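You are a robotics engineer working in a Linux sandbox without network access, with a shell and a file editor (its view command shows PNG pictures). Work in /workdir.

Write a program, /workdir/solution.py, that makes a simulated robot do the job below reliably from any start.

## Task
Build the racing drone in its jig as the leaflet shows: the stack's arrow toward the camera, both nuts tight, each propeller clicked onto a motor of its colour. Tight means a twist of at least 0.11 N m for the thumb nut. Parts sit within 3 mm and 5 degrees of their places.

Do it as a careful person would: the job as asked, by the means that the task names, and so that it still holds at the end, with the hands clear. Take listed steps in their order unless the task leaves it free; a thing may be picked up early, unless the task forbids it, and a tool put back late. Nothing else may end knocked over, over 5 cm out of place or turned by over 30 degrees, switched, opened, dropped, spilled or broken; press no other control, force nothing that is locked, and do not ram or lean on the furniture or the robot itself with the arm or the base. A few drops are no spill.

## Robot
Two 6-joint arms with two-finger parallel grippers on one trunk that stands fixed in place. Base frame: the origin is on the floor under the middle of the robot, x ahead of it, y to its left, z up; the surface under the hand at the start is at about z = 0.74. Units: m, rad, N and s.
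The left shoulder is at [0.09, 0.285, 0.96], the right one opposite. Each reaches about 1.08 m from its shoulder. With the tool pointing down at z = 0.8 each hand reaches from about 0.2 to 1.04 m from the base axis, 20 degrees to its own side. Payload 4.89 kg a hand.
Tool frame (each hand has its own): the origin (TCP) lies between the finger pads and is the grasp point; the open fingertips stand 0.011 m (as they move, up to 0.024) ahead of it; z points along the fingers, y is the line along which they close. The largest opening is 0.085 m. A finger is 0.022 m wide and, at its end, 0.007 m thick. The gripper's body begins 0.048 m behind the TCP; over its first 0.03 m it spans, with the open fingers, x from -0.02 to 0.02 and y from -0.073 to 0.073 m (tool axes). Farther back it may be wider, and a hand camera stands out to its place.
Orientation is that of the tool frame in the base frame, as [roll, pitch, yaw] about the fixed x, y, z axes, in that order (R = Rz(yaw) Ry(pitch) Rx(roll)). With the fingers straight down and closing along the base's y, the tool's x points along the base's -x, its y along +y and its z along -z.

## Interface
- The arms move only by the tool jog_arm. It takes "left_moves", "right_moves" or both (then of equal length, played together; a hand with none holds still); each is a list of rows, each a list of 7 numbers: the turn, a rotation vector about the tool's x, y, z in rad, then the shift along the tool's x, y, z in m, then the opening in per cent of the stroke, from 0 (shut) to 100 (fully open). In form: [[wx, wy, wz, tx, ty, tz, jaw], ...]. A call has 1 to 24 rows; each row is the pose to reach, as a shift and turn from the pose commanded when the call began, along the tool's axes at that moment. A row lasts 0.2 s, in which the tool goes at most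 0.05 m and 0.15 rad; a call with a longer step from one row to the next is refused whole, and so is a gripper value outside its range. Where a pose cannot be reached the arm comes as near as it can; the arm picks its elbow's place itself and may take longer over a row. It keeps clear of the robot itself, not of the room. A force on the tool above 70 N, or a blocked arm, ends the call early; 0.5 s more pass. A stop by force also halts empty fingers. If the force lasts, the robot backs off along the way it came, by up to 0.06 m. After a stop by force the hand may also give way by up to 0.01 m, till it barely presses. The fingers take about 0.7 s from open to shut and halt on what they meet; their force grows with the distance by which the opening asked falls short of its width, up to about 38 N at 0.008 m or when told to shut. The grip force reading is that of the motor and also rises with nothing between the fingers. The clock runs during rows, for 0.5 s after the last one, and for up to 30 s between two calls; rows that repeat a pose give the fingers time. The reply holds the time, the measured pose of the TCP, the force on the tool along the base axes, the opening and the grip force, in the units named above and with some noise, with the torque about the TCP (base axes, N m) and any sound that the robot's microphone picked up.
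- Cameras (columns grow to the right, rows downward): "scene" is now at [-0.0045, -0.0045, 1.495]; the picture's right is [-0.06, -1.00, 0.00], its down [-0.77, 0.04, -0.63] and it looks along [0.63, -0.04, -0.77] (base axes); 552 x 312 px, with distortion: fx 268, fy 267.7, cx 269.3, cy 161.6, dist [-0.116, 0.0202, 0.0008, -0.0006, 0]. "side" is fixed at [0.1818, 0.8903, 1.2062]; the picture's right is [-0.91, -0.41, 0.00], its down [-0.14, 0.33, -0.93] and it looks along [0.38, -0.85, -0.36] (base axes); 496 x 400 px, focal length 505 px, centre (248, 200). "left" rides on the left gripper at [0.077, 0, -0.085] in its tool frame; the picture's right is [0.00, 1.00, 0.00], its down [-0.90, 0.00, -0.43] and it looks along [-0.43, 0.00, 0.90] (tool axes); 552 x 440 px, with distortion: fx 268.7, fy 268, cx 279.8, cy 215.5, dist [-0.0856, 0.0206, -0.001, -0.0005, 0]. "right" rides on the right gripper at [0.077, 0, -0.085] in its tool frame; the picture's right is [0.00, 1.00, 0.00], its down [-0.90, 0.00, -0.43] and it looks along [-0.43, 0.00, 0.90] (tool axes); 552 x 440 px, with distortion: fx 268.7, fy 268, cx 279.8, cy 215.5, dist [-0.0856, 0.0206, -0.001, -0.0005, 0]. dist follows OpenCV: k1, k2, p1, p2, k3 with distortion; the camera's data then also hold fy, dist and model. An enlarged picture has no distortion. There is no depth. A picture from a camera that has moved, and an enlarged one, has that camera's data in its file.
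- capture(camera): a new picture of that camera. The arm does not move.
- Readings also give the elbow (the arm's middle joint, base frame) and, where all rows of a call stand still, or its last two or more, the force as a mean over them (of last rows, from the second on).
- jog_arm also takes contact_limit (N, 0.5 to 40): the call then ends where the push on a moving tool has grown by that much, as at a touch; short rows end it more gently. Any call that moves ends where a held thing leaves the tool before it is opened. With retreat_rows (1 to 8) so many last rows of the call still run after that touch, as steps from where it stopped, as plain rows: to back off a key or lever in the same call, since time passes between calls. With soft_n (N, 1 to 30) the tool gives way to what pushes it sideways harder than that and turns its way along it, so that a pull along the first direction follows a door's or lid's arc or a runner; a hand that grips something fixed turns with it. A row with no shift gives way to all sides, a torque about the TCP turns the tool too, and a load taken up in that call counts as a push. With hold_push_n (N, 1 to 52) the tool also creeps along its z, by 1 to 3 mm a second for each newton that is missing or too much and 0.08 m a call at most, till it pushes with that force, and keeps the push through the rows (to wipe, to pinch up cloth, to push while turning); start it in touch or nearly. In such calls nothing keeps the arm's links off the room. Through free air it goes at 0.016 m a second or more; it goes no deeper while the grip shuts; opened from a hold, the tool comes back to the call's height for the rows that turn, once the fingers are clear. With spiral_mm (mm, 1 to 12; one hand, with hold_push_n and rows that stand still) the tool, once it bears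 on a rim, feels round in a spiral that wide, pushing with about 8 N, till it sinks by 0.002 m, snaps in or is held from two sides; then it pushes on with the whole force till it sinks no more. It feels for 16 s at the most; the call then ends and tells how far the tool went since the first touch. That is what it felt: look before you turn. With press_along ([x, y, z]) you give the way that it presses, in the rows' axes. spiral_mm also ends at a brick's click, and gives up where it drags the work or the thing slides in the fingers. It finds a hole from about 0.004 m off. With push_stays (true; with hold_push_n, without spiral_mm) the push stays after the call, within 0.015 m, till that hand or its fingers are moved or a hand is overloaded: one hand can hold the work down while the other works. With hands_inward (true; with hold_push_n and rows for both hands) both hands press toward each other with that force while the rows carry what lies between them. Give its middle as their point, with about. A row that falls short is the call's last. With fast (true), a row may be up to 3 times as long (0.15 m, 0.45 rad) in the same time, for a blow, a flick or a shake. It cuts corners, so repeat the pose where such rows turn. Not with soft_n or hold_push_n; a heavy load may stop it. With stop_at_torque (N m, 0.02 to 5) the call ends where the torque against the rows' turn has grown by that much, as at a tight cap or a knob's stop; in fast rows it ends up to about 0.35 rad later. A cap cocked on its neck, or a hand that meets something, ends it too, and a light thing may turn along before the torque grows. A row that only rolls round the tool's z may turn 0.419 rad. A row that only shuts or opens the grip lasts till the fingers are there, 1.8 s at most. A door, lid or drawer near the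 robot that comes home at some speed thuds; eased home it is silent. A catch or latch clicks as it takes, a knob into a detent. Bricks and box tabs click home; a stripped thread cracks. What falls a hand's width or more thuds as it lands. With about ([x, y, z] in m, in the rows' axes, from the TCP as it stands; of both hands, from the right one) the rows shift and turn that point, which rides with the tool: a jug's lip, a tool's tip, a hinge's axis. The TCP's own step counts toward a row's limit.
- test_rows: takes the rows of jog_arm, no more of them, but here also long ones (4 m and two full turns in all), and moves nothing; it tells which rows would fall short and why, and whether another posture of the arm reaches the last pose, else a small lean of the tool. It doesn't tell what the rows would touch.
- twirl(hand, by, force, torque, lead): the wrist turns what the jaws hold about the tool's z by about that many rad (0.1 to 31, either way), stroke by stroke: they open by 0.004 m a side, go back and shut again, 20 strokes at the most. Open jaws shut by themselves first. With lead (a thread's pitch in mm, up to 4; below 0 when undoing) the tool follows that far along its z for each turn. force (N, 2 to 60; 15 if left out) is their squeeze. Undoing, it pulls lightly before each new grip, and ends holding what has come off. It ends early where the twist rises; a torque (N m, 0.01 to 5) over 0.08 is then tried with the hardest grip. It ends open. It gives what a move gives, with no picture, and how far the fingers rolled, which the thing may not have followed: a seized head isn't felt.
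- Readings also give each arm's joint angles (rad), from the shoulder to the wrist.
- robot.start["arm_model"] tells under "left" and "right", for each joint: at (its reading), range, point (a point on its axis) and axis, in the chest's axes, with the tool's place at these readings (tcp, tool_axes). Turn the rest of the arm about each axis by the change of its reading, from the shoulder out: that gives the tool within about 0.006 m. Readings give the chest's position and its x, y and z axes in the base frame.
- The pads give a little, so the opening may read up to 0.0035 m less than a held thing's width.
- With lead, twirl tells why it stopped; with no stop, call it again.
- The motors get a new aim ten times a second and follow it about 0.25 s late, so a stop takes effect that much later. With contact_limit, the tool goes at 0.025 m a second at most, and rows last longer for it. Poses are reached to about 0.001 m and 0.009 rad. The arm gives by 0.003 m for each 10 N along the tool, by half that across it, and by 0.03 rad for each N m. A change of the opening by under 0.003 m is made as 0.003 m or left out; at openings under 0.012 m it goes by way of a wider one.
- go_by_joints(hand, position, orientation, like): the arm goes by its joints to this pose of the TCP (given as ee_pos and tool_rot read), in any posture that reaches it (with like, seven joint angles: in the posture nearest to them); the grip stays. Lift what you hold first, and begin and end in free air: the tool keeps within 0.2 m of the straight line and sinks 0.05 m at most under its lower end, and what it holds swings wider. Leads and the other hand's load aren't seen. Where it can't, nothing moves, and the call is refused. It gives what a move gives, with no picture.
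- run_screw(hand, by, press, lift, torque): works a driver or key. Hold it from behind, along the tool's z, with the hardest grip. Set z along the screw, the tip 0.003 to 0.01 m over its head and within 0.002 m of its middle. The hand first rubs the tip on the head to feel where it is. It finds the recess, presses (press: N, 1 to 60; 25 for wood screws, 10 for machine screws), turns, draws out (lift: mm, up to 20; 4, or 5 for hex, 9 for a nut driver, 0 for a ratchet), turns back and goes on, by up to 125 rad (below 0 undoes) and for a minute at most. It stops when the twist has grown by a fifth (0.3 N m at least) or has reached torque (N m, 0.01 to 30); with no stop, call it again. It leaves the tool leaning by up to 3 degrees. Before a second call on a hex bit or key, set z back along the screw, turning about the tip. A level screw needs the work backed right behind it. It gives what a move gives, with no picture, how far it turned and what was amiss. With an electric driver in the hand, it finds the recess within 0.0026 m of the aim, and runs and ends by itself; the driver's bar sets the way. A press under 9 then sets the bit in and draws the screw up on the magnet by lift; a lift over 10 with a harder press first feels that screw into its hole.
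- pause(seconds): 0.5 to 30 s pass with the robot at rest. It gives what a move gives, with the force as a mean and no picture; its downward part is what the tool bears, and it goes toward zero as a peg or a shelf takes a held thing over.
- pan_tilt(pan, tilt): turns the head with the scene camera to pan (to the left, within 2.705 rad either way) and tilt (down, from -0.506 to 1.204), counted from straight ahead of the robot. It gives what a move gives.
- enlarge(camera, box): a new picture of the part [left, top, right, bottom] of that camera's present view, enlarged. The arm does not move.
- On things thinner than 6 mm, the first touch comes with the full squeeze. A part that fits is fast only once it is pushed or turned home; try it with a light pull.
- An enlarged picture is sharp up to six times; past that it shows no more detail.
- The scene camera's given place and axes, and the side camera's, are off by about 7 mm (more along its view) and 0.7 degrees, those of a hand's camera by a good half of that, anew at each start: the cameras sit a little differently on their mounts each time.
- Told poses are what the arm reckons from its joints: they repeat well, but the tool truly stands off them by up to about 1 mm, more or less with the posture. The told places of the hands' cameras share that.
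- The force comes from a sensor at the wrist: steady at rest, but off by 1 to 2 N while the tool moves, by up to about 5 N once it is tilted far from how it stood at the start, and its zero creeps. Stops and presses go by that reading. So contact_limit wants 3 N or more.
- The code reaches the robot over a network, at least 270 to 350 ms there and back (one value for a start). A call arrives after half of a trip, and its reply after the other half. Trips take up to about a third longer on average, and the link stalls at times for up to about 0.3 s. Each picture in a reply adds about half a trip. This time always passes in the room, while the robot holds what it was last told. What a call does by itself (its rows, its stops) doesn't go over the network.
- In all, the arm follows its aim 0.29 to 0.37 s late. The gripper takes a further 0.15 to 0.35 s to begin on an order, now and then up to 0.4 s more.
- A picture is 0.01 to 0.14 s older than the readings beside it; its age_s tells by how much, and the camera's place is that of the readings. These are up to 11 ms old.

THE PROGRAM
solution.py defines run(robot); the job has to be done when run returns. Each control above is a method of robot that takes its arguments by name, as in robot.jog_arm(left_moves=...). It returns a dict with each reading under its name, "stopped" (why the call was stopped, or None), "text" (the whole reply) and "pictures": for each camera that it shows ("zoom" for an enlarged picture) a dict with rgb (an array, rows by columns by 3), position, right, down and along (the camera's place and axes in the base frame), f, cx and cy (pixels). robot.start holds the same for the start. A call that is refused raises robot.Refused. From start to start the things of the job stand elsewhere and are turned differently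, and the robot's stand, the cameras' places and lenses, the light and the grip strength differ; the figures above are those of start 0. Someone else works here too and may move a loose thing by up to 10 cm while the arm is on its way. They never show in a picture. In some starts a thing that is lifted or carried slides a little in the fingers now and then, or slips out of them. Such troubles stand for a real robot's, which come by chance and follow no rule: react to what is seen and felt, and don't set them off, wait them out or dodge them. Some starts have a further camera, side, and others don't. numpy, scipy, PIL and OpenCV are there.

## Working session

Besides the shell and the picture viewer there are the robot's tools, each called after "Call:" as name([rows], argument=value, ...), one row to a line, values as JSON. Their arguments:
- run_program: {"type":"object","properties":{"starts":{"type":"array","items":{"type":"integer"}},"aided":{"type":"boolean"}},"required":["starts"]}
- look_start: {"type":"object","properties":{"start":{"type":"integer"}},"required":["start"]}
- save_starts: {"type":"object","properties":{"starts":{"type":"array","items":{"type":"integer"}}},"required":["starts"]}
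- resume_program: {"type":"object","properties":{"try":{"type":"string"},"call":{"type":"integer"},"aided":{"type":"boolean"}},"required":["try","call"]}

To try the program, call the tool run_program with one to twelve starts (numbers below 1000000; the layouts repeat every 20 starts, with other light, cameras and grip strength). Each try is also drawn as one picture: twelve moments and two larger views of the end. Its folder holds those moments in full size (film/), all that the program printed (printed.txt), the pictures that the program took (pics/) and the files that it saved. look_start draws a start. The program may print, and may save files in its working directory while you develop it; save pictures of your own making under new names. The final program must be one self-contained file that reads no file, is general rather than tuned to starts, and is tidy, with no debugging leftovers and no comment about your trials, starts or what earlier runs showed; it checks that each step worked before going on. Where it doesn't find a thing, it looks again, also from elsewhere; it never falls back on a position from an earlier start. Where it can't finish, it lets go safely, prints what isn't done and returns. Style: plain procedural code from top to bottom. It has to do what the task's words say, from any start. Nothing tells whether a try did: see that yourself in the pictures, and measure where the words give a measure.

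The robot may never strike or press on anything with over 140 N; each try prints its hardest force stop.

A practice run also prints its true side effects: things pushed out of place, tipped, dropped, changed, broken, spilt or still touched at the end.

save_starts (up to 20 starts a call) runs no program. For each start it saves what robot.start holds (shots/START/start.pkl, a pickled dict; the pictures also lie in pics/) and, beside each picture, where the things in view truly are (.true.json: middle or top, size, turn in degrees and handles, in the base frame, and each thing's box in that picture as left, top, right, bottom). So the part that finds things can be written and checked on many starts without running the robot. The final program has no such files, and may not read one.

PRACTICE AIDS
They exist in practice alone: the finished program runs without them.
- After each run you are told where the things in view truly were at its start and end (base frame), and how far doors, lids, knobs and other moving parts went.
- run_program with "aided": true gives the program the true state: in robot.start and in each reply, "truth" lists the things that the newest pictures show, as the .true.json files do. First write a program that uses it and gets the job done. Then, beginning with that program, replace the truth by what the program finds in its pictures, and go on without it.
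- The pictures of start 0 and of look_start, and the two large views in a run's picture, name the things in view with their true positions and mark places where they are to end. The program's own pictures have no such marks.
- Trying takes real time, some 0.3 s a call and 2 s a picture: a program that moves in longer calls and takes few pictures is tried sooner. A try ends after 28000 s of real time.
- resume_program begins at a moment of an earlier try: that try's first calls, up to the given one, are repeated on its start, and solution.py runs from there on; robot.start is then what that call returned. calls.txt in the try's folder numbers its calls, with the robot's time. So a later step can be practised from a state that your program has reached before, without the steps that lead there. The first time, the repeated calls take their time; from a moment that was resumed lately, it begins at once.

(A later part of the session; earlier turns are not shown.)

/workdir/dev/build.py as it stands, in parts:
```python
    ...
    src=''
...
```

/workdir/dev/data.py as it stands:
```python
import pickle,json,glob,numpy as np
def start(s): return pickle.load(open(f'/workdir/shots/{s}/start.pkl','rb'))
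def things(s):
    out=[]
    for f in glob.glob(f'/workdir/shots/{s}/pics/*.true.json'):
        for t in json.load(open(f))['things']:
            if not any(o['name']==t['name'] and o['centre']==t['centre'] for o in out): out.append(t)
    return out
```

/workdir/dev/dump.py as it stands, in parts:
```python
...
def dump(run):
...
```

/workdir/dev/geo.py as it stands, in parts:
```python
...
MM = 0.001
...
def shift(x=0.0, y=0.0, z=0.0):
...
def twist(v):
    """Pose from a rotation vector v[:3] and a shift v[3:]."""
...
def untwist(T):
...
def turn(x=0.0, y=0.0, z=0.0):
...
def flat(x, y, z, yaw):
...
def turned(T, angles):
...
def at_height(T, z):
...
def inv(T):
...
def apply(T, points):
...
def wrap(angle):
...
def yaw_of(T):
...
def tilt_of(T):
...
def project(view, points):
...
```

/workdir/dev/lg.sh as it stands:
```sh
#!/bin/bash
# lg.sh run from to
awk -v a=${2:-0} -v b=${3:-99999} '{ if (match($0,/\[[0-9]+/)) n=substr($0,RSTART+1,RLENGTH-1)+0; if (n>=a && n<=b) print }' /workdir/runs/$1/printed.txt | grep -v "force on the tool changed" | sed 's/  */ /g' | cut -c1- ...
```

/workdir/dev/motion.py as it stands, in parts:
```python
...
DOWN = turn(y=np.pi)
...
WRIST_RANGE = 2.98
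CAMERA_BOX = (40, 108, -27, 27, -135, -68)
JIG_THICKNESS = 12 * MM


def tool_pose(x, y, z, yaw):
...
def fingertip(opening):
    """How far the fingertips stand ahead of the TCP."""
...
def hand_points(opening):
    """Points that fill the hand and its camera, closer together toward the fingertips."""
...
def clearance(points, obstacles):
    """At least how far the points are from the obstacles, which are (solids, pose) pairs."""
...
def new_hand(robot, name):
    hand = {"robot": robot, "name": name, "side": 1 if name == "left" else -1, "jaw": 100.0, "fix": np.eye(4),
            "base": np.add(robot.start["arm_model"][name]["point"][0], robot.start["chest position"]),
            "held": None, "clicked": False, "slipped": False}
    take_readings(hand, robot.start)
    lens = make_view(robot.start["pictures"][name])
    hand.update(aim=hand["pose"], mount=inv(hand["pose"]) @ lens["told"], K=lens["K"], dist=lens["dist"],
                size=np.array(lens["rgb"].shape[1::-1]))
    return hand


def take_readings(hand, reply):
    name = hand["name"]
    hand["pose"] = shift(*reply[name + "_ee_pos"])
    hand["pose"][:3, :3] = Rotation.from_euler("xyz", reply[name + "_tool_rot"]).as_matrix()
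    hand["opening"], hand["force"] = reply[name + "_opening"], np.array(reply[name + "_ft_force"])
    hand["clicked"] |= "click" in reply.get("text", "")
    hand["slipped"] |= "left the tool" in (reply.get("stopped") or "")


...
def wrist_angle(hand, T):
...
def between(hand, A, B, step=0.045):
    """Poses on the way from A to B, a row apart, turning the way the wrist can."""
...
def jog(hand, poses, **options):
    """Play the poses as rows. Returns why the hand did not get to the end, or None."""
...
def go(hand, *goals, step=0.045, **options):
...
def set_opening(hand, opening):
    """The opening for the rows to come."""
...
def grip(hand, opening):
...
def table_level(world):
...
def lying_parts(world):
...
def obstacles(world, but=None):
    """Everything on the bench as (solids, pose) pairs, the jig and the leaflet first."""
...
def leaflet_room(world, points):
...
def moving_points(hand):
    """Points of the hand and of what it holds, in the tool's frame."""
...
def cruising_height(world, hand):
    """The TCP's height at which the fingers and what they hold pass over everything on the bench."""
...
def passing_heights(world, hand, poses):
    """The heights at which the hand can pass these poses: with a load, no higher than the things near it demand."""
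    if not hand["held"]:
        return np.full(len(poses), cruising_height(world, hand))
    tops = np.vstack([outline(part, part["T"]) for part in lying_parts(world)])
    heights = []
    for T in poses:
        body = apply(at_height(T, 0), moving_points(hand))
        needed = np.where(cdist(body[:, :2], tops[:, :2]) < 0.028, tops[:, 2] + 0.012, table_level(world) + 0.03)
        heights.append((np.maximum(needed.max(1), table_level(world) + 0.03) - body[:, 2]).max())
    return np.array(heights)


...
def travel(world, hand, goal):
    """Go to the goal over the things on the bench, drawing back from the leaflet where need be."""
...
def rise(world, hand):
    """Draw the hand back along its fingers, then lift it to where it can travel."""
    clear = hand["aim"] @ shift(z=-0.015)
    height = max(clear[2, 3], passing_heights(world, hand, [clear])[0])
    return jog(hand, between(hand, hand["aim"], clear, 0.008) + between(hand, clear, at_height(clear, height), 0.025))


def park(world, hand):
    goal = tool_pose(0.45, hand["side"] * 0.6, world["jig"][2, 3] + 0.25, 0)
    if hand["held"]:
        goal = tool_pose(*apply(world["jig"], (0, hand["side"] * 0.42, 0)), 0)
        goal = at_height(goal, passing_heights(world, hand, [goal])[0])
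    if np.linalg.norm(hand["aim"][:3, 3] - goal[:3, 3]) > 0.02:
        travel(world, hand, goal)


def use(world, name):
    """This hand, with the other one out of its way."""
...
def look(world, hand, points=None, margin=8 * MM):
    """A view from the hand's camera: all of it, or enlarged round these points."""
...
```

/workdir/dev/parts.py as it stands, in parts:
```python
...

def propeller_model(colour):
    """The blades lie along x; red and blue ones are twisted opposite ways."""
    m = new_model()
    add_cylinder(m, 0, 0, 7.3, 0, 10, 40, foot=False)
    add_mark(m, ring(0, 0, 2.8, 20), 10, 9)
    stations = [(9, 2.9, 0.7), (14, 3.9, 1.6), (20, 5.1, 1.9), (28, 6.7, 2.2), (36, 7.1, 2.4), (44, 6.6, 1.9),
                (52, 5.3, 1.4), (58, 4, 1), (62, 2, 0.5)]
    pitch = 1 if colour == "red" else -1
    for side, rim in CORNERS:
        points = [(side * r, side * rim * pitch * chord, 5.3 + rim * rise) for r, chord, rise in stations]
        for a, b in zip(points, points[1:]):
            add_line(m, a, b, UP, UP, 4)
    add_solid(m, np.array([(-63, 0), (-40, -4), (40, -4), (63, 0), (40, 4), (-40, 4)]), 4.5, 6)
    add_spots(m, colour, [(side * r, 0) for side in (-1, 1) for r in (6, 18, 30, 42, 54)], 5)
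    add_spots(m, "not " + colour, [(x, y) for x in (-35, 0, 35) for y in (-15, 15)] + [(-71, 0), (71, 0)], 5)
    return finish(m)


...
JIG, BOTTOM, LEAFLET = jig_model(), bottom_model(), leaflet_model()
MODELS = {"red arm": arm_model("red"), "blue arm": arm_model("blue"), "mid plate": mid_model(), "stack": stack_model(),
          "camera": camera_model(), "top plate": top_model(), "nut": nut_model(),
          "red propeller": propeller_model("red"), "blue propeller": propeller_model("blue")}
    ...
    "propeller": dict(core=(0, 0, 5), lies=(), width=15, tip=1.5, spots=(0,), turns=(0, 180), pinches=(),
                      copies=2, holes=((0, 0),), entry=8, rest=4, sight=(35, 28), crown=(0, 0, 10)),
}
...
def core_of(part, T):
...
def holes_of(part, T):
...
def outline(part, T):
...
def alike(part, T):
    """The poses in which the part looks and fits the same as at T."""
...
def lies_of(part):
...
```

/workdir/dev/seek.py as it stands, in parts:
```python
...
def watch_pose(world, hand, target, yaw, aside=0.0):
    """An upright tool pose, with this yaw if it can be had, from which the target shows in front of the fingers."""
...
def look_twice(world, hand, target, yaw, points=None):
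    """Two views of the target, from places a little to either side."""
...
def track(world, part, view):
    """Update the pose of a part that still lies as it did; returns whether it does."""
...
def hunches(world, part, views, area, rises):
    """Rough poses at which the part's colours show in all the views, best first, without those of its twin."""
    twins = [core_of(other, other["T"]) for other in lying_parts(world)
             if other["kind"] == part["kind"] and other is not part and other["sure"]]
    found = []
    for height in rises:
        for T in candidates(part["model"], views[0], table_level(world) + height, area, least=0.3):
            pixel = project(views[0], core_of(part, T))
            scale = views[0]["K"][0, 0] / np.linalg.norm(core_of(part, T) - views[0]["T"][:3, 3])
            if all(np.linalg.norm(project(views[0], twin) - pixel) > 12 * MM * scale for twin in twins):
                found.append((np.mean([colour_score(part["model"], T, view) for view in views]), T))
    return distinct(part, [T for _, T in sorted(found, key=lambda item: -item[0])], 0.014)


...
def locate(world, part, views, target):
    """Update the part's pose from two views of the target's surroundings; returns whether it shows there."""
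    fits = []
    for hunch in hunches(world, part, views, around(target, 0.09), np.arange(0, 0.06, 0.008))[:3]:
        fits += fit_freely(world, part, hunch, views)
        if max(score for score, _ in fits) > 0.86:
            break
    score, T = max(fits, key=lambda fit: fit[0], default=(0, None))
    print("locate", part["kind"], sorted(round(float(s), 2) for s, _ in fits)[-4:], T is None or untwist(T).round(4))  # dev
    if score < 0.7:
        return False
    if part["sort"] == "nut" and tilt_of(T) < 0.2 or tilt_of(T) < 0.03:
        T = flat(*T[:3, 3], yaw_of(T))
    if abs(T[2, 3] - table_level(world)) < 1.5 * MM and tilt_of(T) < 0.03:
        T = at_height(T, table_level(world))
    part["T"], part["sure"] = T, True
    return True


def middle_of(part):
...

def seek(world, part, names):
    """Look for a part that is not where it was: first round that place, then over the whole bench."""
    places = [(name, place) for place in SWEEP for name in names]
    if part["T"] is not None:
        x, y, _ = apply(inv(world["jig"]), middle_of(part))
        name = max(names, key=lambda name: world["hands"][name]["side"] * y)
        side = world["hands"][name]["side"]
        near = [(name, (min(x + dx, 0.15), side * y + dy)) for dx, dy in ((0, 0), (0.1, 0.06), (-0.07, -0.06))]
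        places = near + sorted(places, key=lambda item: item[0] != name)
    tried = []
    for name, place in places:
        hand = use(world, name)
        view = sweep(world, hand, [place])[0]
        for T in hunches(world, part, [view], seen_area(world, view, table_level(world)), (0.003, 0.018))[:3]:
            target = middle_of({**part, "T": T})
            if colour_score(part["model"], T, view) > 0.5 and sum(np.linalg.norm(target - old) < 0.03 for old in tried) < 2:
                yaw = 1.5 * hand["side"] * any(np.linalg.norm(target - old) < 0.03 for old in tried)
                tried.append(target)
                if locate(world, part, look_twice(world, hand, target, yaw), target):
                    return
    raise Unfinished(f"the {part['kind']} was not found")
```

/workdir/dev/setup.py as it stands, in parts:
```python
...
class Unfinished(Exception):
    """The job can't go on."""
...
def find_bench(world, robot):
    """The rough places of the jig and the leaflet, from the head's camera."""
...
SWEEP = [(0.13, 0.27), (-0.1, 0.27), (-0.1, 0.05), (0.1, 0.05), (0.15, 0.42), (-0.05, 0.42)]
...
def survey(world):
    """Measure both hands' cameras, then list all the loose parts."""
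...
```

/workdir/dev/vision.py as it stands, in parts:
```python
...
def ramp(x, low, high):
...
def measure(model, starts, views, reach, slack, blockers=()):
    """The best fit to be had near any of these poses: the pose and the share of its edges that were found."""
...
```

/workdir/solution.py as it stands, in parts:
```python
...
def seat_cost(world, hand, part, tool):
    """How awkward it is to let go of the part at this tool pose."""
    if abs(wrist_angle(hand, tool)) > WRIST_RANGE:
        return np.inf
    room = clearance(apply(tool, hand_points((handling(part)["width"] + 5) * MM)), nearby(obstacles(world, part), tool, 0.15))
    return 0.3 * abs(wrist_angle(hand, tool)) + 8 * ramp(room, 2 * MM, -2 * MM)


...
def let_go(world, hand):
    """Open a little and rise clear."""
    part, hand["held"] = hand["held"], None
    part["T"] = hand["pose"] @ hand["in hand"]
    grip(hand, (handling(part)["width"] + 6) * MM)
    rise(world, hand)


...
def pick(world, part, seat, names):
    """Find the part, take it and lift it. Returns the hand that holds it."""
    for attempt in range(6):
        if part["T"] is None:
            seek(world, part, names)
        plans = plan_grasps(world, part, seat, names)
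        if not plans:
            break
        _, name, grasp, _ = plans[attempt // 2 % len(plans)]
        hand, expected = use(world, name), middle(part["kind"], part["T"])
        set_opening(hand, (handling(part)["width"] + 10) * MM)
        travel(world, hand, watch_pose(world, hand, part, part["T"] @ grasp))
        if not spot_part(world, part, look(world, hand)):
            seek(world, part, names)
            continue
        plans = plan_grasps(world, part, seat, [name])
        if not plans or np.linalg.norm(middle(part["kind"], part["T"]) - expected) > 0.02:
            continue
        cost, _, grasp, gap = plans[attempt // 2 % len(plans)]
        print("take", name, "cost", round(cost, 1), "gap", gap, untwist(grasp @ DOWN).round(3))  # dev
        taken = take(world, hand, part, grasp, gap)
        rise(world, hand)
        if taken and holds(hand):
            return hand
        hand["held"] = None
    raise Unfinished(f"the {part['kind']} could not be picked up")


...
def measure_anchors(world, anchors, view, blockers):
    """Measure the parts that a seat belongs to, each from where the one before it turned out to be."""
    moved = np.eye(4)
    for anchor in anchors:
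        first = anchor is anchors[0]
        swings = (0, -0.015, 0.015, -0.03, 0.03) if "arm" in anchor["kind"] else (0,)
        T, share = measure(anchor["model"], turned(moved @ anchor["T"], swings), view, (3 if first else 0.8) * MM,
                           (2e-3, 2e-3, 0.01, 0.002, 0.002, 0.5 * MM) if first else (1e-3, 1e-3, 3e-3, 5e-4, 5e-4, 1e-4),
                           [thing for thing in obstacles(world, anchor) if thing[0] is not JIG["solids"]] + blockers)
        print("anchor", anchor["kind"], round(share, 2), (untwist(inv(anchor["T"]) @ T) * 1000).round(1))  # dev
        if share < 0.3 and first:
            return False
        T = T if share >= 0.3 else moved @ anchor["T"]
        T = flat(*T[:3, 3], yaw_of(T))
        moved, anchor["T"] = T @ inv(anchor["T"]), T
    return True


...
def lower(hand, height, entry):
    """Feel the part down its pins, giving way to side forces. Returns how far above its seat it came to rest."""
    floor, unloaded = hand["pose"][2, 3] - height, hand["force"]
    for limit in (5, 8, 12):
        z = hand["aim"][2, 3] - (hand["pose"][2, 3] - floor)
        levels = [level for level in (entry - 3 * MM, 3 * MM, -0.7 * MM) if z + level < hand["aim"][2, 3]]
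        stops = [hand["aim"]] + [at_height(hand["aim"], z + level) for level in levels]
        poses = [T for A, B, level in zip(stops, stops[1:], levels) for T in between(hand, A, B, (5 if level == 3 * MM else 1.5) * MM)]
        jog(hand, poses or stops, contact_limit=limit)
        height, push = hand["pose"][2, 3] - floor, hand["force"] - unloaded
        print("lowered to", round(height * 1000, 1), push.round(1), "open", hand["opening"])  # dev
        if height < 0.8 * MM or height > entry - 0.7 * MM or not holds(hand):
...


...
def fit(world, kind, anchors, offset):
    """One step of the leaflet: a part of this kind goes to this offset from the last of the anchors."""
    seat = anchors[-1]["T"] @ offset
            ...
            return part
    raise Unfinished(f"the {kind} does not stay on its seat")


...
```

```bash
cd /workdir/dev; python3 - <<'E'
import re
s=open('motion.py').read()
s=s.replace('''"held": None, "clicked": False, "slipped": False}
    take_readings''','''"pose": None, "held": None, "clicked": False}
    take_readings''')
s=s.replace('''def take_readings(hand, reply):
    name = hand["name"]
    hand["pose"] = shift''','''def give_up_hold(hand, pose):
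    """The hand no longer holds its part, which is near where it was at this pose of the tool."""
    hand["held"].update(T=pose @ hand["in hand"], sure=False)
    hand["held"] = None


def take_readings(hand, reply):
    name, before = hand["name"], hand["pose"]
    hand["pose"] = shift''')
s=s.replace('''    hand["slipped"] |= "left the tool" in (reply.get("stopped") or "")
''','''    if hand["held"] and f"({name} hand): the held thing left" in (reply["stopped"] or ""):
        print("SLIPPED", hand["held"]["kind"], hand["pose"][:3, 3], hand["opening"])  # dev
        give_up_hold(hand, hand["pose"])
    elif hand["held"] and abs(hand["opening"] + 1.5 * MM - hand["width"]) > 4 * MM:
        print("GONE", hand["held"]["kind"], hand["pose"][:3, 3], hand["opening"])  # dev
        give_up_hold(hand, before)
''')
s=s.replace('''        needed = np.where(cdist(body[:, :2], tops[:, :2]) < 0.028, tops[:, 2] + 0.012, table_level(world) + 0.03)
        heights.append((np.maximum(needed.max(1), table_level(world) + 0.03) - body[:, 2]).max())''','''        needed = np.where(cdist(body[:, :2], tops[:, :2]) < 0.028, tops[:, 2] + 0.012, 0).max(1)
        heights.append((np.maximum(needed, table_level(world) + LOOSE_HEIGHT) - body[:, 2]).max())''')
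s=s.replace('JIG_THICKNESS = 12 * MM\n','JIG_THICKNESS = 12 * MM\nLOOSE_HEIGHT = 38 * MM\n')
s=s.replace('''    """Draw the hand back along its fingers, then lift it to where it can travel."""
    clear = hand["aim"] @ shift(z=-0.015)
    height = max(clear[2, 3], passing_heights(world, hand, [clear])[0])
    return jog(hand, between(hand, hand["aim"], clear, 0.008) + between(hand, clear, at_height(clear, height), 0.025))
''','''    """Draw the empty hand back along its fingers, then lift it to where it can travel."""
    clear = hand["aim"] @ shift(z=-0.015)
    top = at_height(clear, max(clear[2, 3], cruising_height(world, hand)))
    return jog(hand, between(hand, hand["aim"], clear, 0.008) + between(hand, clear, top, 0.025))
''')
s=s.replace('''    if hand["held"]:
        goal = tool_pose(*apply(world["jig"], (0, hand["side"] * 0.42, 0)), 0)
        goal = at_height(goal, passing_heights(world, hand, [goal])[0])
''','')
open('motion.py','w').write(s)
s=open('seek.py').read()
s=s.replace('''    """Rough poses at which the part's colours show in all the views, best first, without those of its twin."""
    twins = [core_of(other, other["T"]) for other in lying_parts(world)
             if other["kind"] == part["kind"] and other is not part and other["sure"]]
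''','''    """Rough poses at which the part's colours show in all the views, best first, without those of parts like it."""
    kinds = (part["kind"], part["kind"].replace("arm", "propeller"))
    twins = [point for other in lying_parts(world) if other["kind"] in kinds and other is not part and other["sure"]
             for point in apply(other["T"], other["model"]["spots"][0][1])]
''')
s=s.replace('''            if all(np.linalg.norm(project(views[0], twin) - pixel) > 12 * MM * scale for twin in twins):''','''            if all(np.linalg.norm(project(views[0], twin) - pixel) > 9 * MM * scale for twin in twins):''')
s=s.replace('''    if part["sort"] == "nut" and tilt_of(T) < 0.2 or tilt_of(T) < 0.03:''','''    if tilt_of(T) < (0.4 if part["sort"] == "nut" else 0.03):''')
s=s.replace('''def seek(world, part, names):
    """Look for a part that is not where it was: first round that place, then over the whole bench."""
    places = [(name, place) for place in SWEEP for name in names]
    if part["T"] is not None:
        x, y, _ = apply(inv(world["jig"]), middle_of(part))
        name = max(names, key=lambda name: world["hands"][name]["side"] * y)
        side = world["hands"][name]["side"]
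        near = [(name, (min(x + dx, 0.15), side * y + dy)) for dx, dy in ((0, 0), (0.1, 0.06), (-0.07, -0.06))]''','''def seek(world, part):
    """Look for a part that is not where it was: first round that place, then over the whole bench."""
    places = [(name, place) for place in SWEEP for name in world["hands"]]
    if part["T"] is not None:
        x, y, _ = apply(inv(world["jig"]), middle_of(part))
        name = "left" if y > 0 else "right"
        near = [(name, (min(x + dx, 0.15), abs(y) + dy)) for dx, dy in ((0, 0), (0.1, 0.06), (-0.07, -0.06))]''')
open('seek.py','w').write(s)
s=open('parts.py').read()
s=s.replace('entry=8, rest=4,','entry=8, rest=5.3,')
open('parts.py','w').write(s)
E
cat > pick.py <<'E'
from seek import *
# ---------------------------------------------------------------- picking a part up


def nearby(world, part, T):
    """The obstacles that the hand may meet while it handles the part at this pose."""
    things = obstacles(world, part)
    return things[:2] + [thing for thing in things[2:] if np.linalg.norm(thing[1][:2, 3] - T[:2, 3]) < 0.25]


def table_top(world):
    return [np.array([[0.0, 0.0, 1.0, 0.0]])], shift(z=table_level(world))


def reach_cost(world, hand, tool):
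    """How awkward this tool pose is for the hand."""
    if abs(wrist_angle(hand, tool)) > WRIST_RANGE:
        return np.inf
    return 0.1 * abs(wrist_angle(hand, tool)) + 15 * max(0, 0.05 - hand["side"] * (tool[1, 3] - world["jig"][1, 3]))


def seat_cost(world, hand, part, tool):
    """How awkward it is to let go of the part at this tool pose."""
    if abs(wrist_angle(hand, tool)) > WRIST_RANGE:
        return np.inf
    room = clearance(apply(tool, hand_points((part["width"] + 5) * MM)), nearby(world, part, tool))
    return 0.3 * abs(wrist_angle(hand, tool)) + 8 * ramp(room, 2 * MM, -2 * MM)


def finger_room(tool, width, things):
    """What it costs to put the fingers round something this wide, and the best gap to leave at each side."""
    room, gap = max((min(clearance(apply(tool, hand_points(width + 2 * gap)), things), gap), gap)
                    for gap in (5 * MM, 3.5 * MM, 2 * MM))
    return 6 * ramp(room, 3 * MM, 0) + 10 * ramp(room, 0, -8 * MM), gap


def plan_grasps(world, part, seat, hands):
    """Ways to take the part so that it can be set on its seat, best first."""
    width, plans = part["width"] * MM, []
    for spot in part["spots"]:
        for yaw in part["turns"]:
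            grasp = tool_pose(spot * MM, 0, part["tip"] * MM + fingertip(width), np.radians(yaw))
            sunk = 0.5 * MM - clearance(apply(part["T"] @ grasp, hand_points(width)), [table_top(world)])
            grasp = shift(z=np.clip(sunk, 0, 4 * MM)) @ grasp
            cramp, gap = finger_room(part["T"] @ grasp, width, nearby(world, part, part["T"]))
            for hand in hands:
                cost = (cramp + reach_cost(world, hand, part["T"] @ grasp) + 0.3 * part["spots"].index(spot)
                        + min(seat_cost(world, hand, part, T @ grasp) for T in alike(part, seat)[::part["copies"] // 4 or 1])
                        + 1.5 * (part["sort"] == "arm" and yaw != 0))
                plans.append({"cost": cost, "hand": hand["name"], "grasp": grasp, "width": width, "gap": gap})
    return sorted((plan for plan in plans if plan["cost"] < np.inf), key=lambda plan: plan["cost"])


def workable(tool):
    """Whether the hand, with its camera, can work at the table while it leans like this."""
    return tool[2, 2] < -0.55 and abs(tool[2, 1]) < 0.3 and -0.65 < tool[2, 0] < 0.83


def plan_pinches(world, part):
    """Ways to take a fallen part so that it can be set down again nearer to upright, best first."""
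    things, plans = nearby(world, part, part["T"]) + [table_top(world)], []
    for place, angles, width, depth in part["pinches"]:
        for side in turned(shift(*np.multiply(place, MM)) @ turn(*np.radians(angles)), (0, np.pi)):
            for lean in np.radians(np.arange(0, 360, 5)):
                grasp = side @ turn(y=lean) @ shift(z=depth * MM - fingertip(width * MM))
                lies = [lie for lie in lies_of(part) if workable(lie @ grasp)]
                if lies and workable(part["T"] @ grasp):
                    tool, lie = part["T"] @ grasp, min(lies, key=tilt_of)
                    cramp, gap = finger_room(tool, width * MM, things)
                    for name, hand in world["hands"].items():
                        cost = 0.6 * cramp + reach_cost(world, hand, tool) + 5 * tilt_of(lie) + tool[2, 2] + (lie @ grasp)[2, 2]
                        plans.append({"cost": cost, "hand": name, "grasp": grasp, "width": width * MM, "gap": gap, "lie": lie})
    return sorted((plan for plan in plans if plan["cost"] < np.inf), key=lambda plan: plan["cost"])


def take(world, hand, part, plan):
    """Lower the open fingers round the part and shut them; returns whether they hold it."""
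    tool, opening = part["T"] @ plan["grasp"], plan["width"] + 2 * plan["gap"]
    top = max(outline(part, part["T"])[:, 2].max() + 4 * MM, table_level(world) + LOOSE_HEIGHT)
    over = tool @ shift(z=(top - apply(tool, hand_points(opening))[:, 2].min()) / tool[2, 2])
    set_opening(hand, opening)
    print("take", part["kind"], plan["hand"], "cost", round(plan["cost"], 1), "gap", plan["gap"], untwist(plan["grasp"] @ DOWN).round(3), tool[:3, 3])  # dev
    if travel(world, hand, over):
        return False
    if go(hand, shift(*0.7 * (over[:3, 3] - hand["pose"][:3, 3])) @ tool, step=4 * MM, contact_limit=4):
        short = (inv(hand["pose"]) @ tool)[2, 3]
        print("touched", round(short * 1000, 1), hand["force"])  # dev
        if short > max(1, 1.5 - part["tip"]) * MM:
            return False
        go(hand, hand["aim"] @ shift(z=fingertip(opening) - fingertip(plan["width"]) - 0.5 * MM))
    grip(hand, 0)
    if abs(hand["opening"] + 1.5 * MM - plan["width"]) > 4 * MM:
        print("missed", hand["opening"])  # dev
        grip(hand, opening)
        return False
    hand.update({"held": part, "width": plan["width"],
                 "in hand": inv(shift(z=hand["pose"][2, 3] - tool[2, 3]) @ tool) @ part["T"]})
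    return True


def lift(hand, height):
    """Draw the held part straight up; returns whether it came freely."""
    return not go(hand, shift(z=height) @ hand["aim"], step=5 * MM, contact_limit=12) and hand["held"] is not None


def let_go(world, hand):
    """Open a little and rise clear."""
    if hand["held"]:
        give_up_hold(hand, hand["pose"])
        grip(hand, hand["width"] + 6 * MM)
    rise(world, hand)


def measure_in_hand(world, hand, fresh=False):
    """Look how the held part sits in the fingers; returns whether it shows there.

    A part that has just been taken may sit a little off along the pads. Later it may have slid and pivoted.
    """
    part = hand["held"]
    view = look(world, hand, outline(part, hand["pose"] @ hand["in hand"]))
    now, pads = view["tool"] @ hand["in hand"], view["tool"] @ shift(z=fingertip(hand["opening"]) - 3 * MM)
    slid = [pads @ twist((0, pitch, 0, 0, 0, sink)) @ inv(pads) @ now
            for pitch in np.arange(-0.2, 0.21, 0.025) for sink in np.arange(-1, 5.1, 0.75) * MM]
    along, down = (3 * MM, 0.05 * MM) if fresh else (0.05 * MM, 2 * MM)
    fits = [measure(part["model"], [now], [view], 5 * MM * fresh, (0.005, 0.005, 0.01, along, 2 * MM, down)),
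            measure(part["model"], [now] + slid, [view], 0, (0.01, 0.02, 0.01, 0.05 * MM, 2 * MM, 2 * MM)),
            measure(part["model"], [now] + slid[::4], [view], 5 * MM, (0.02, 0.05, 0.03, 3 * MM, 2 * MM, MM))]
    T, share = fits[np.argmax([fit[1] - doubt for fit, doubt in zip(fits, (0, 0.08, 0.12))])]
    print("in hand", [round(float(fit[1]), 2) for fit in fits], round(share, 2), (untwist(inv(now) @ T) * 1000).round(1), "open", hand["opening"])  # dev
    if share > 0.35:
        hand["in hand"] = inv(view["tool"]) @ T
    return share > 0.35


def put_aside(world, hand, lie=np.eye(4)):
    """Set the held part down on a free piece of the table, lying this way."""
    part, tool = hand["held"], lie @ inv(hand["in hand"])
    tool = turn(z=yaw_of(hand["aim"] @ DOWN) - yaw_of(tool @ DOWN)) @ tool
    body = moving_points(hand)
    low = apply(tool, body)[:, 2].min()
    body = body[apply(tool, body)[:, 2] < low + LOOSE_HEIGHT][::3]
    taken = np.vstack([outline(other, other["T"]) for other in lying_parts(world)] + world["stands"]
                      + [apply(world["jig"], JIG["edges"][:, :3])])
    options = []
    for x in np.arange(-0.16, 0.11, 0.02):
        for y in np.arange(0.18, 0.43, 0.02):
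            for yaw in np.radians((0, 45, -45, 90, -90)):
                T = flat(*apply(world["jig"], (x, hand["side"] * y, -JIG_THICKNESS - low)), yaw) @ tool
                points = apply(T, body)
                spot = apply(inv(world["jig"]), points)
                if abs(wrist_angle(hand, T)) < WRIST_RANGE - 0.3 and spot[:, 0].min() > -0.2 and spot[:, 0].max() < 0.16:
                    room = min(cdist(points[:, :2], taken[::2, :2]).min(), 0.035)
                    options.append((room - 0.03 * np.linalg.norm(T[:2, 3] - hand["aim"][:2, 3]) - 0.002 * abs(yaw), T))
    room, goal = max(options, key=lambda option: option[0])
    print("aside", part["kind"], round(room, 3), untwist(goal @ DOWN).round(3))  # dev
    if not travel(world, hand, shift(z=0.02) @ goal) and hand["held"]:
        go(hand, shift(z=-4 * MM) @ goal, step=1.5 * MM, contact_limit=3)
    let_go(world, hand)


def stand_up(world, part, attempt):
    """Turn a part that has fallen over toward upright."""
    plans = plan_pinches(world, part)
    if not plans:
        raise Unfinished(f"the {part['kind']} has fallen over and can't be stood up")
    plan = plans[attempt % len(plans)]
    hand = use(world, plan["hand"])
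    part["sure"] = False
    if take(world, hand, part, plan) and lift(hand, 0.02):
        put_aside(world, hand, plan["lie"])
    else:
        let_go(world, hand)


def watch(world, hand, part, yaw):
    """Look at the part just before taking it; returns whether it lies about as it was thought to."""
    expected = middle_of(part)
    if part["sort"] != "mid plate":
        travel(world, hand, watch_pose(world, hand, expected, yaw))
        if track(world, part, look(world, hand)):
            return True
    part["sure"] = locate(world, part, look_twice(world, hand, expected, yaw), expected)
    return part["sure"] and tilt_of(part["T"]) < 0.5 and np.linalg.norm(middle_of(part) - expected) < 0.02


def pick(world, part, seat):
    """Find the part, take it and lift it. Returns the hand that holds it."""
    misses = falls = 0
    for _ in range(10):
        if part["T"] is None or not part["sure"]:
            seek(world, part)
        if tilt_of(part["T"]) > 0.5:
            stand_up(world, part, falls // 2)
            falls += 1
            continue
        plans = plan_grasps(world, part, seat, world["hands"].values())
        if not plans:
            break
        plan = plans[misses // 2 % len(plans)]
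        hand = use(world, plan["hand"])
        set_opening(hand, plan["width"] + 2 * plan["gap"])
        if not watch(world, hand, part, yaw_of(part["T"] @ plan["grasp"] @ DOWN)):
            continue
        for plan in plan_grasps(world, part, seat, [hand])[misses // 2:][:1]:
            if part["sort"] == "nut":
                spin = turn(z=yaw_of(plan["grasp"] @ DOWN))
                part["T"], plan["grasp"] = part["T"] @ spin, inv(spin) @ plan["grasp"]
            if take(world, hand, part, plan) and measure_in_hand(world, hand, fresh=True) and lift(hand, 0.018):
                return hand
        let_go(world, hand)
        part["sure"] = False
        misses += 1
    raise Unfinished(f"the {part['kind']} could not be picked up")
E
cat > job.py <<'E'
from pick import *
# ---------------------------------------------------------------- setting it on its seat

NUT_TORQUE = 0.16
NUT_PITCH = 0.8


def measure_anchors(world, anchors, views, blockers):
    """Measure the parts that a seat belongs to, each from where the one before it turned out to be."""
    moved = np.eye(4)
    for anchor in anchors:
        first = anchor is anchors[0]
        swings = (0, -0.015, 0.015, -0.03, 0.03) if anchor["sort"] == "arm" else (0,)
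        slack = (2e-3, 2e-3, 0.01, 2 * MM, 2 * MM, 0.5 * MM) if first else (1e-3, 1e-3, 3e-3, 0.5 * MM, 0.5 * MM, 0.1 * MM)
        T, share = measure(anchor["model"], turned(moved @ anchor["T"], swings), views, (3 if first else 0.8) * MM,
                           slack, obstacles(world, anchor)[2:] + blockers)
        print("anchor", anchor["kind"], round(share, 2), (untwist(inv(anchor["T"]) @ T) * 1000).round(1))  # dev
        if share < 0.3 and first:
            return False
        T = T if share >= 0.3 else moved @ anchor["T"]
        T = flat(*T[:3, 3], yaw_of(T))
        moved, anchor["T"] = T @ inv(anchor["T"]), T
    return True


def sight_seat(world, hand, anchors, offset):
    """Bring the held part beside its seat and measure both. Returns the seat, or None if that fails."""
    part = hand["held"]
    offset = min(alike(part, offset), key=lambda T: seat_cost(world, hand, part, anchors[-1]["T"] @ T @ inv(hand["in hand"])))
    for x, y in np.multiply(part["sight"], [(1, 1), (1, -1), (1.3, 1.3), (1.3, -1.3)]) * MM:
        seat = anchors[-1]["T"] @ offset
        tool = seat @ inv(hand["in hand"])
        goal = shift(*holes_of(part, seat).mean(0) - tool[:3, 3]) @ tool @ shift(-x, -y)
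        goal = at_height(goal, cruising_height(world, hand))
        if abs(wrist_angle(hand, goal)) > WRIST_RANGE + 0.05 or leaflet_room(world, apply(goal, moving_points(hand))) < 0.01:
            continue
        travel(world, hand, goal)
        if not hand["held"] or not measure_in_hand(world, hand):
            return None
        pins = np.vstack([holes_of(part, seat @ shift(z=z * MM)) for z in (0, part["entry"])])
        view = look(world, hand, pins, 30 * MM)
        if measure_anchors(world, anchors, [view], [(part["model"]["solids"], view["tool"] @ hand["in hand"])]):
            return anchors[-1]["T"] @ offset
    return None


def line_up(world, hand, seat):
    """Hold the part just above its pins, with its holes over them; returns whether that worked."""
    part = hand["held"]
    wanted = seat @ shift(z=(part["entry"] + 3) * MM)
    if travel(world, hand, shift(z=5 * MM) @ wanted @ inv(hand["in hand"])):
        return False
    go(hand, wanted @ inv(hand["in hand"]), step=2 * MM, contact_limit=4)
    if not hand["held"] or not measure_in_hand(world, hand):
        return False
    for _ in range(4):
        now = hand["pose"] @ hand["in hand"]
        if len(part["holes"]) == 1:
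            wanted = wanted @ turn(z=wrap(yaw_of(now) - yaw_of(wanted)))
        miss = np.linalg.norm((holes_of(part, now) - holes_of(part, wanted))[:, :2], axis=1).max()
        print("miss", ((holes_of(part, now) - holes_of(part, wanted)) * 1000).round(2).tolist(), "tilt", round(tilt_of(now), 3))  # dev
        if miss < 0.35 * MM and tilt_of(now) < 0.015:
            break
        change = untwist(inv(hand["pose"]) @ wanted @ inv(hand["in hand"]))
        go(hand, hand["aim"] @ twist(change * (0.7 if miss < MM and tilt_of(now) < 0.02 else 1)), step=4 * MM)
    return hand["held"] is not None


def wiggle(hand, radius, unloaded):
    """Circle the held part a little under a light push, then give way to what pushes it sideways."""
    centre = hand["aim"]
    circle = [shift(radius * np.cos(a), radius * np.sin(a)) @ centre for a in np.arange(9) * np.pi / 4]
    jog(hand, circle + [centre], hold_push_n=3)
    push = hand["force"] - unloaded
    print("wiggled", hand["pose"][:3, 3], push.round(1))  # dev
    go(hand, shift(*push[:2] * 0.15 * MM, 0.5 * MM) @ hand["aim"])


def lower(hand, seat):
    """Feel the held part down its pins; returns whether it got down."""
    part, unloaded = hand["held"], hand["force"]
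    height = holes_of(part, hand["pose"] @ hand["in hand"])[:, 2].mean() - seat[2, 3]
    floor, lowest = hand["pose"][2, 3] - height, hand["aim"][2, 3] - height - 0.8 * MM
    for radius in (0, 0.8 * MM, 1.4 * MM, 2 * MM):
        if radius:
            wiggle(hand, radius, unloaded)
        go(hand, at_height(hand["aim"], lowest), step=1.2 * MM, contact_limit=4)
        print("lowered to", round((hand["pose"][2, 3] - floor) * 1000, 1), (hand["force"] - unloaded).round(1), "open", hand["opening"])  # dev
        if not hand["held"] or hand["pose"][2, 3] - floor < (part["rest"] + 1.2) * MM:
            return hand["held"] is not None
    return False


def set_down(world, hand, anchors, offset):
    """Put the held part on its seat and keep hold of it. If that fails, the hand ends empty."""
    part = hand["held"]
    for _ in range(3):
        seat = sight_seat(world, hand, anchors, offset)
        if seat is None or not line_up(world, hand, seat):
            break
        clear = hand["aim"][2, 3] + 3 * MM
        if lower(hand, seat):
            return True
        if not hand["held"] or not lift(hand, clear - hand["aim"][2, 3]):
            let_go(world, hand)
            return False
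    if hand["held"]:
        put_aside(world, hand)
    part["sure"] = False
    return False


def tighten(hand):
    """Run the nut between the fingers down its stud; returns whether it came tight."""
    jog(hand, [hand["aim"]] * 2, hold_push_n=8, spiral_mm=3)
    if not hand["held"]:
        return False
    give_up_hold(hand, hand["pose"])
    for _ in range(6):
        reply = hand["robot"].twirl(hand=hand["name"], by=31, force=15, torque=NUT_TORQUE, lead=NUT_PITCH)
        take_readings(hand, reply)
        hand["aim"] = hand["pose"]
        set_opening(hand, hand["opening"])
        print("twirl", hand["pose"][:3, 3], hand["opening"], hand["force"])  # dev
        if reply["stopped"]:
            return "torque asked" in reply["stopped"]
    return False


def press(world, hand, part, forces):
    """Press on the part with the shut fingertips, with one force after the other until something clicks."""
    crown = apply(part["T"], np.multiply(part["crown"], MM))
    top = tool_pose(*crown + (0, 0, fingertip(0)), yaw_of(hand["aim"] @ DOWN))
    grip(hand, 0)
    if not travel(world, hand, shift(z=5 * MM) @ top) and go(hand, shift(z=-7 * MM) @ top, step=1.5 * MM, contact_limit=4):
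        for force in forces:
            jog(hand, [hand["aim"]] * 8, hold_push_n=force)
            print("pressed", force, round((hand["pose"][2, 3] - top[2, 3]) * 1000, 1), hand["force"], hand["clicked"])  # dev
            if hand["clicked"]:
                break
    rise(world, hand)


def seat_gap(world, hand, part, anchors, offset):
    """Look from two sides how high the part stands over its seat; None if it is not on its pins."""
    views = look_twice(world, hand, middle_of(part), yaw_of(hand["aim"] @ DOWN), outline(part, part["T"]))
    measure_anchors(world, anchors, views, [])
    seat = min(alike(part, anchors[-1]["T"] @ offset), key=lambda T: abs(wrap(yaw_of(T) - yaw_of(part["T"]))))
    swings = (0, -0.025, 0.025)
    if part["sort"] == "propeller":
        seat, swings = flat(*seat[:3, 3], yaw_of(part["T"])), (0, *np.arange(-0.4, 0.41, 0.04))
    starts = [seat @ flat(0, 0, z * MM, yaw) for z in (0, 3, 6) for yaw in swings]
    T, share = measure(part["model"], starts, views, 2 * MM, (0.03, 0.03, 0.03, 3 * MM, 3 * MM, 3 * MM), obstacles(world, part)[2:])
    off = holes_of(part, T) - holes_of(part, seat)
    print("seated?", part["kind"], round(share, 2), (off * 1000).round(1).tolist(), untwist(inv(seat) @ T)[:3].round(3))  # dev
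    if share < 0.35 or np.linalg.norm(off[:, :2], axis=1).max() > 2.5 * MM:
        return None
    part["T"], part["sure"] = T, True
    return off[:, 2].max()


def make_fast(world, hand, anchors, offset):
    """Fasten or let go of the part that the hand has set down; returns whether it sits as it should."""
    part = hand["held"]
    fast = part["sort"] != "nut" or tighten(hand)
    let_go(world, hand)
    if part["sort"] == "propeller":
        press(world, hand, part, (20, 35, 50))
        fast = hand["clicked"]
    gap = seat_gap(world, hand, part, anchors, offset)
    if gap is not None and gap > 1.8 * MM and part["sort"] not in ("nut", "propeller"):
        press(world, hand, part, (6,))
        gap = seat_gap(world, hand, part, anchors, offset)
    if fast and part["sort"] in ("nut", "propeller") and (gap is None or gap > 2.5 * MM):
        raise Unfinished(f"the {part['kind']} is fast, but does not show on its seat")
    return fast and gap is not None and gap < 2.5 * MM


def clear_seat(world, part, seat):
    """Put aside the loose parts that lie where this one is to go."""
    way = np.vstack([outline(part, shift(z=z * MM) @ seat) for z in (0, 10, 20)])
    for other in lying_parts(world):
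        margin = (12 if other["sort"] == "mid plate" else 2) * MM
        if other is not part and not other["placed"] and clearance(way, [(other["model"]["solids"], other["T"])]) < margin:
            put_aside(world, pick(world, other, other["T"]))


def fit(world, kind, anchors, offset):
    """One step of the leaflet: a part of this kind goes to this offset from the last of the anchors."""
    seat = anchors[-1]["T"] @ offset
    loose = [part for part in world["parts"] if part["kind"] == kind and not part["placed"]]
    costs = [50 if part["T"] is None else min([plan["cost"] for plan in plan_grasps(world, part, seat, world["hands"].values())] + [40])
             for part in loose]
    part = loose[np.argmin(costs)]
    clear_seat(world, part, seat)
    for _ in range(7):
        hand = pick(world, part, seat)
        hand["clicked"] = False
        if set_down(world, hand, anchors, offset) and make_fast(world, hand, anchors, offset):
            part["placed"] = True
            print("done:", kind)
            return part
    raise Unfinished(f"the {kind} does not stay on its seat")


def build(world):
    """The leaflet's steps in their order."""
    bottom = world["parts"][0]
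    arms = [fit(world, colour + " arm", [bottom], flat(0, 0, 2.9 * MM, np.radians(yaw)))
            for colour, yaw in (("blue", -135), ("red", -45), ("blue", 45), ("red", 135))]
    mid = fit(world, "mid plate", [bottom], shift(z=8.9 * MM))
    fit(world, "stack", [mid], shift(z=2.8 * MM))
    fit(world, "camera", [mid], shift(-59.6 * MM, 0, 2.8 * MM))
    top = fit(world, "top plate", [mid, bottom], shift(z=37.8 * MM))
    for x in (-40, 40):
        fit(world, "nut", [top, bottom], shift(x * MM, 0, 40.2 * MM))
    for arm in arms:
        fit(world, arm["kind"].replace("arm", "propeller"), [arm], shift(128 * MM, 0, 25.1 * MM))


def run(robot):
    world = {"hands": {name: new_hand(robot, name) for name in ("left", "right")}, "parts": [], "stands": []}
    try:
        find_bench(world, robot)
        survey(world)
        build(world)
    except (Unfinished, robot.Refused) as reason:
        undone = [part["kind"] for part in world["parts"] if not part["placed"]] or ["all parts"]
        print(f"Not finished: {reason}. Still to fit: {', '.join(undone)}.")
    if "leaflet" in world:
        for hand in world["hands"].values():
            if hand["held"]:
                put_aside(world, hand)
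            park(world, hand)
E
cat > wrap.py <<'E'


# ---- development wrapper
import pickle as _pickle, time as _time, traceback as _tb
np.set_printoptions(precision=4, suppress=True, linewidth=200)
_LOG = []
_TR = open("trace.txt", "w")
def _trace(*a):
    _print(*a, file=_TR); _TR.flush()
class _Proxy:
    def __init__(s, r):
        s.r = r; s.start = r.start; s.Refused = r.Refused; s.t = r.start["t"]; s.n = 0
        _LOG.append(("start", {}, r.start))
    def __getattr__(s, name):
        if name.startswith("__"): raise AttributeError(name)
        def call(**kw):
            rep = getattr(s.r, name)(**kw); s.n += 1
            _LOG.append((name, kw, rep)); s.t = rep.get("t", s.t)
            extra = [l for l in rep.get("text", "").split("\n") if l and not l.startswith(("left", "right", "chest", "head", "t:"))]
            if name in ("jog_arm", "twirl", "pause") and extra:
                _trace(f"[{s.n}]    {name}:", " | ".join(extra))
            return rep
        return call
_print = print
_P = [None]
def print(*a, **k):
    _trace(f"[{_P[0].n} {_P[0].t:.0f}s]", *a)
    if str(a[0]).startswith("Not fin"): _print(*a)
_run = run
def run(robot):
    _P[0] = _Proxy(robot); t = _time.time()
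    try: _run(_P[0])
    except Exception: _trace(_tb.format_exc()); _print(_tb.format_exc()[-600:])
    finally:
        for _, _, rep in _LOG:
            for p in (rep.get("pictures") or {}).values():
                p["rgb"] = cv2.imencode(".png", p["rgb"])[1]
        _pickle.dump(_LOG, open("log.pkl", "wb"))
        _print("real", round(_time.time() - t), "cpu", round(_time.process_time()), "sim", _P[0].t, "calls", _P[0].n)
E
sed -i 's#/printed.txt#/trace.txt#' lg.sh
python3 build.py && python3 -c "import job" && grep -n "def start\|def things" -A3 data.py
```

```text
2:def start(s): return pickle.load(open(f'/workdir/shots/{s}/start.pkl','rb'))
3:def things(s):
4-    out=[]
5-    for f in glob.glob(f'/workdir/shots/{s}/pics/*.true.json'):
6-        for t in json.load(open(f))['things']:
```

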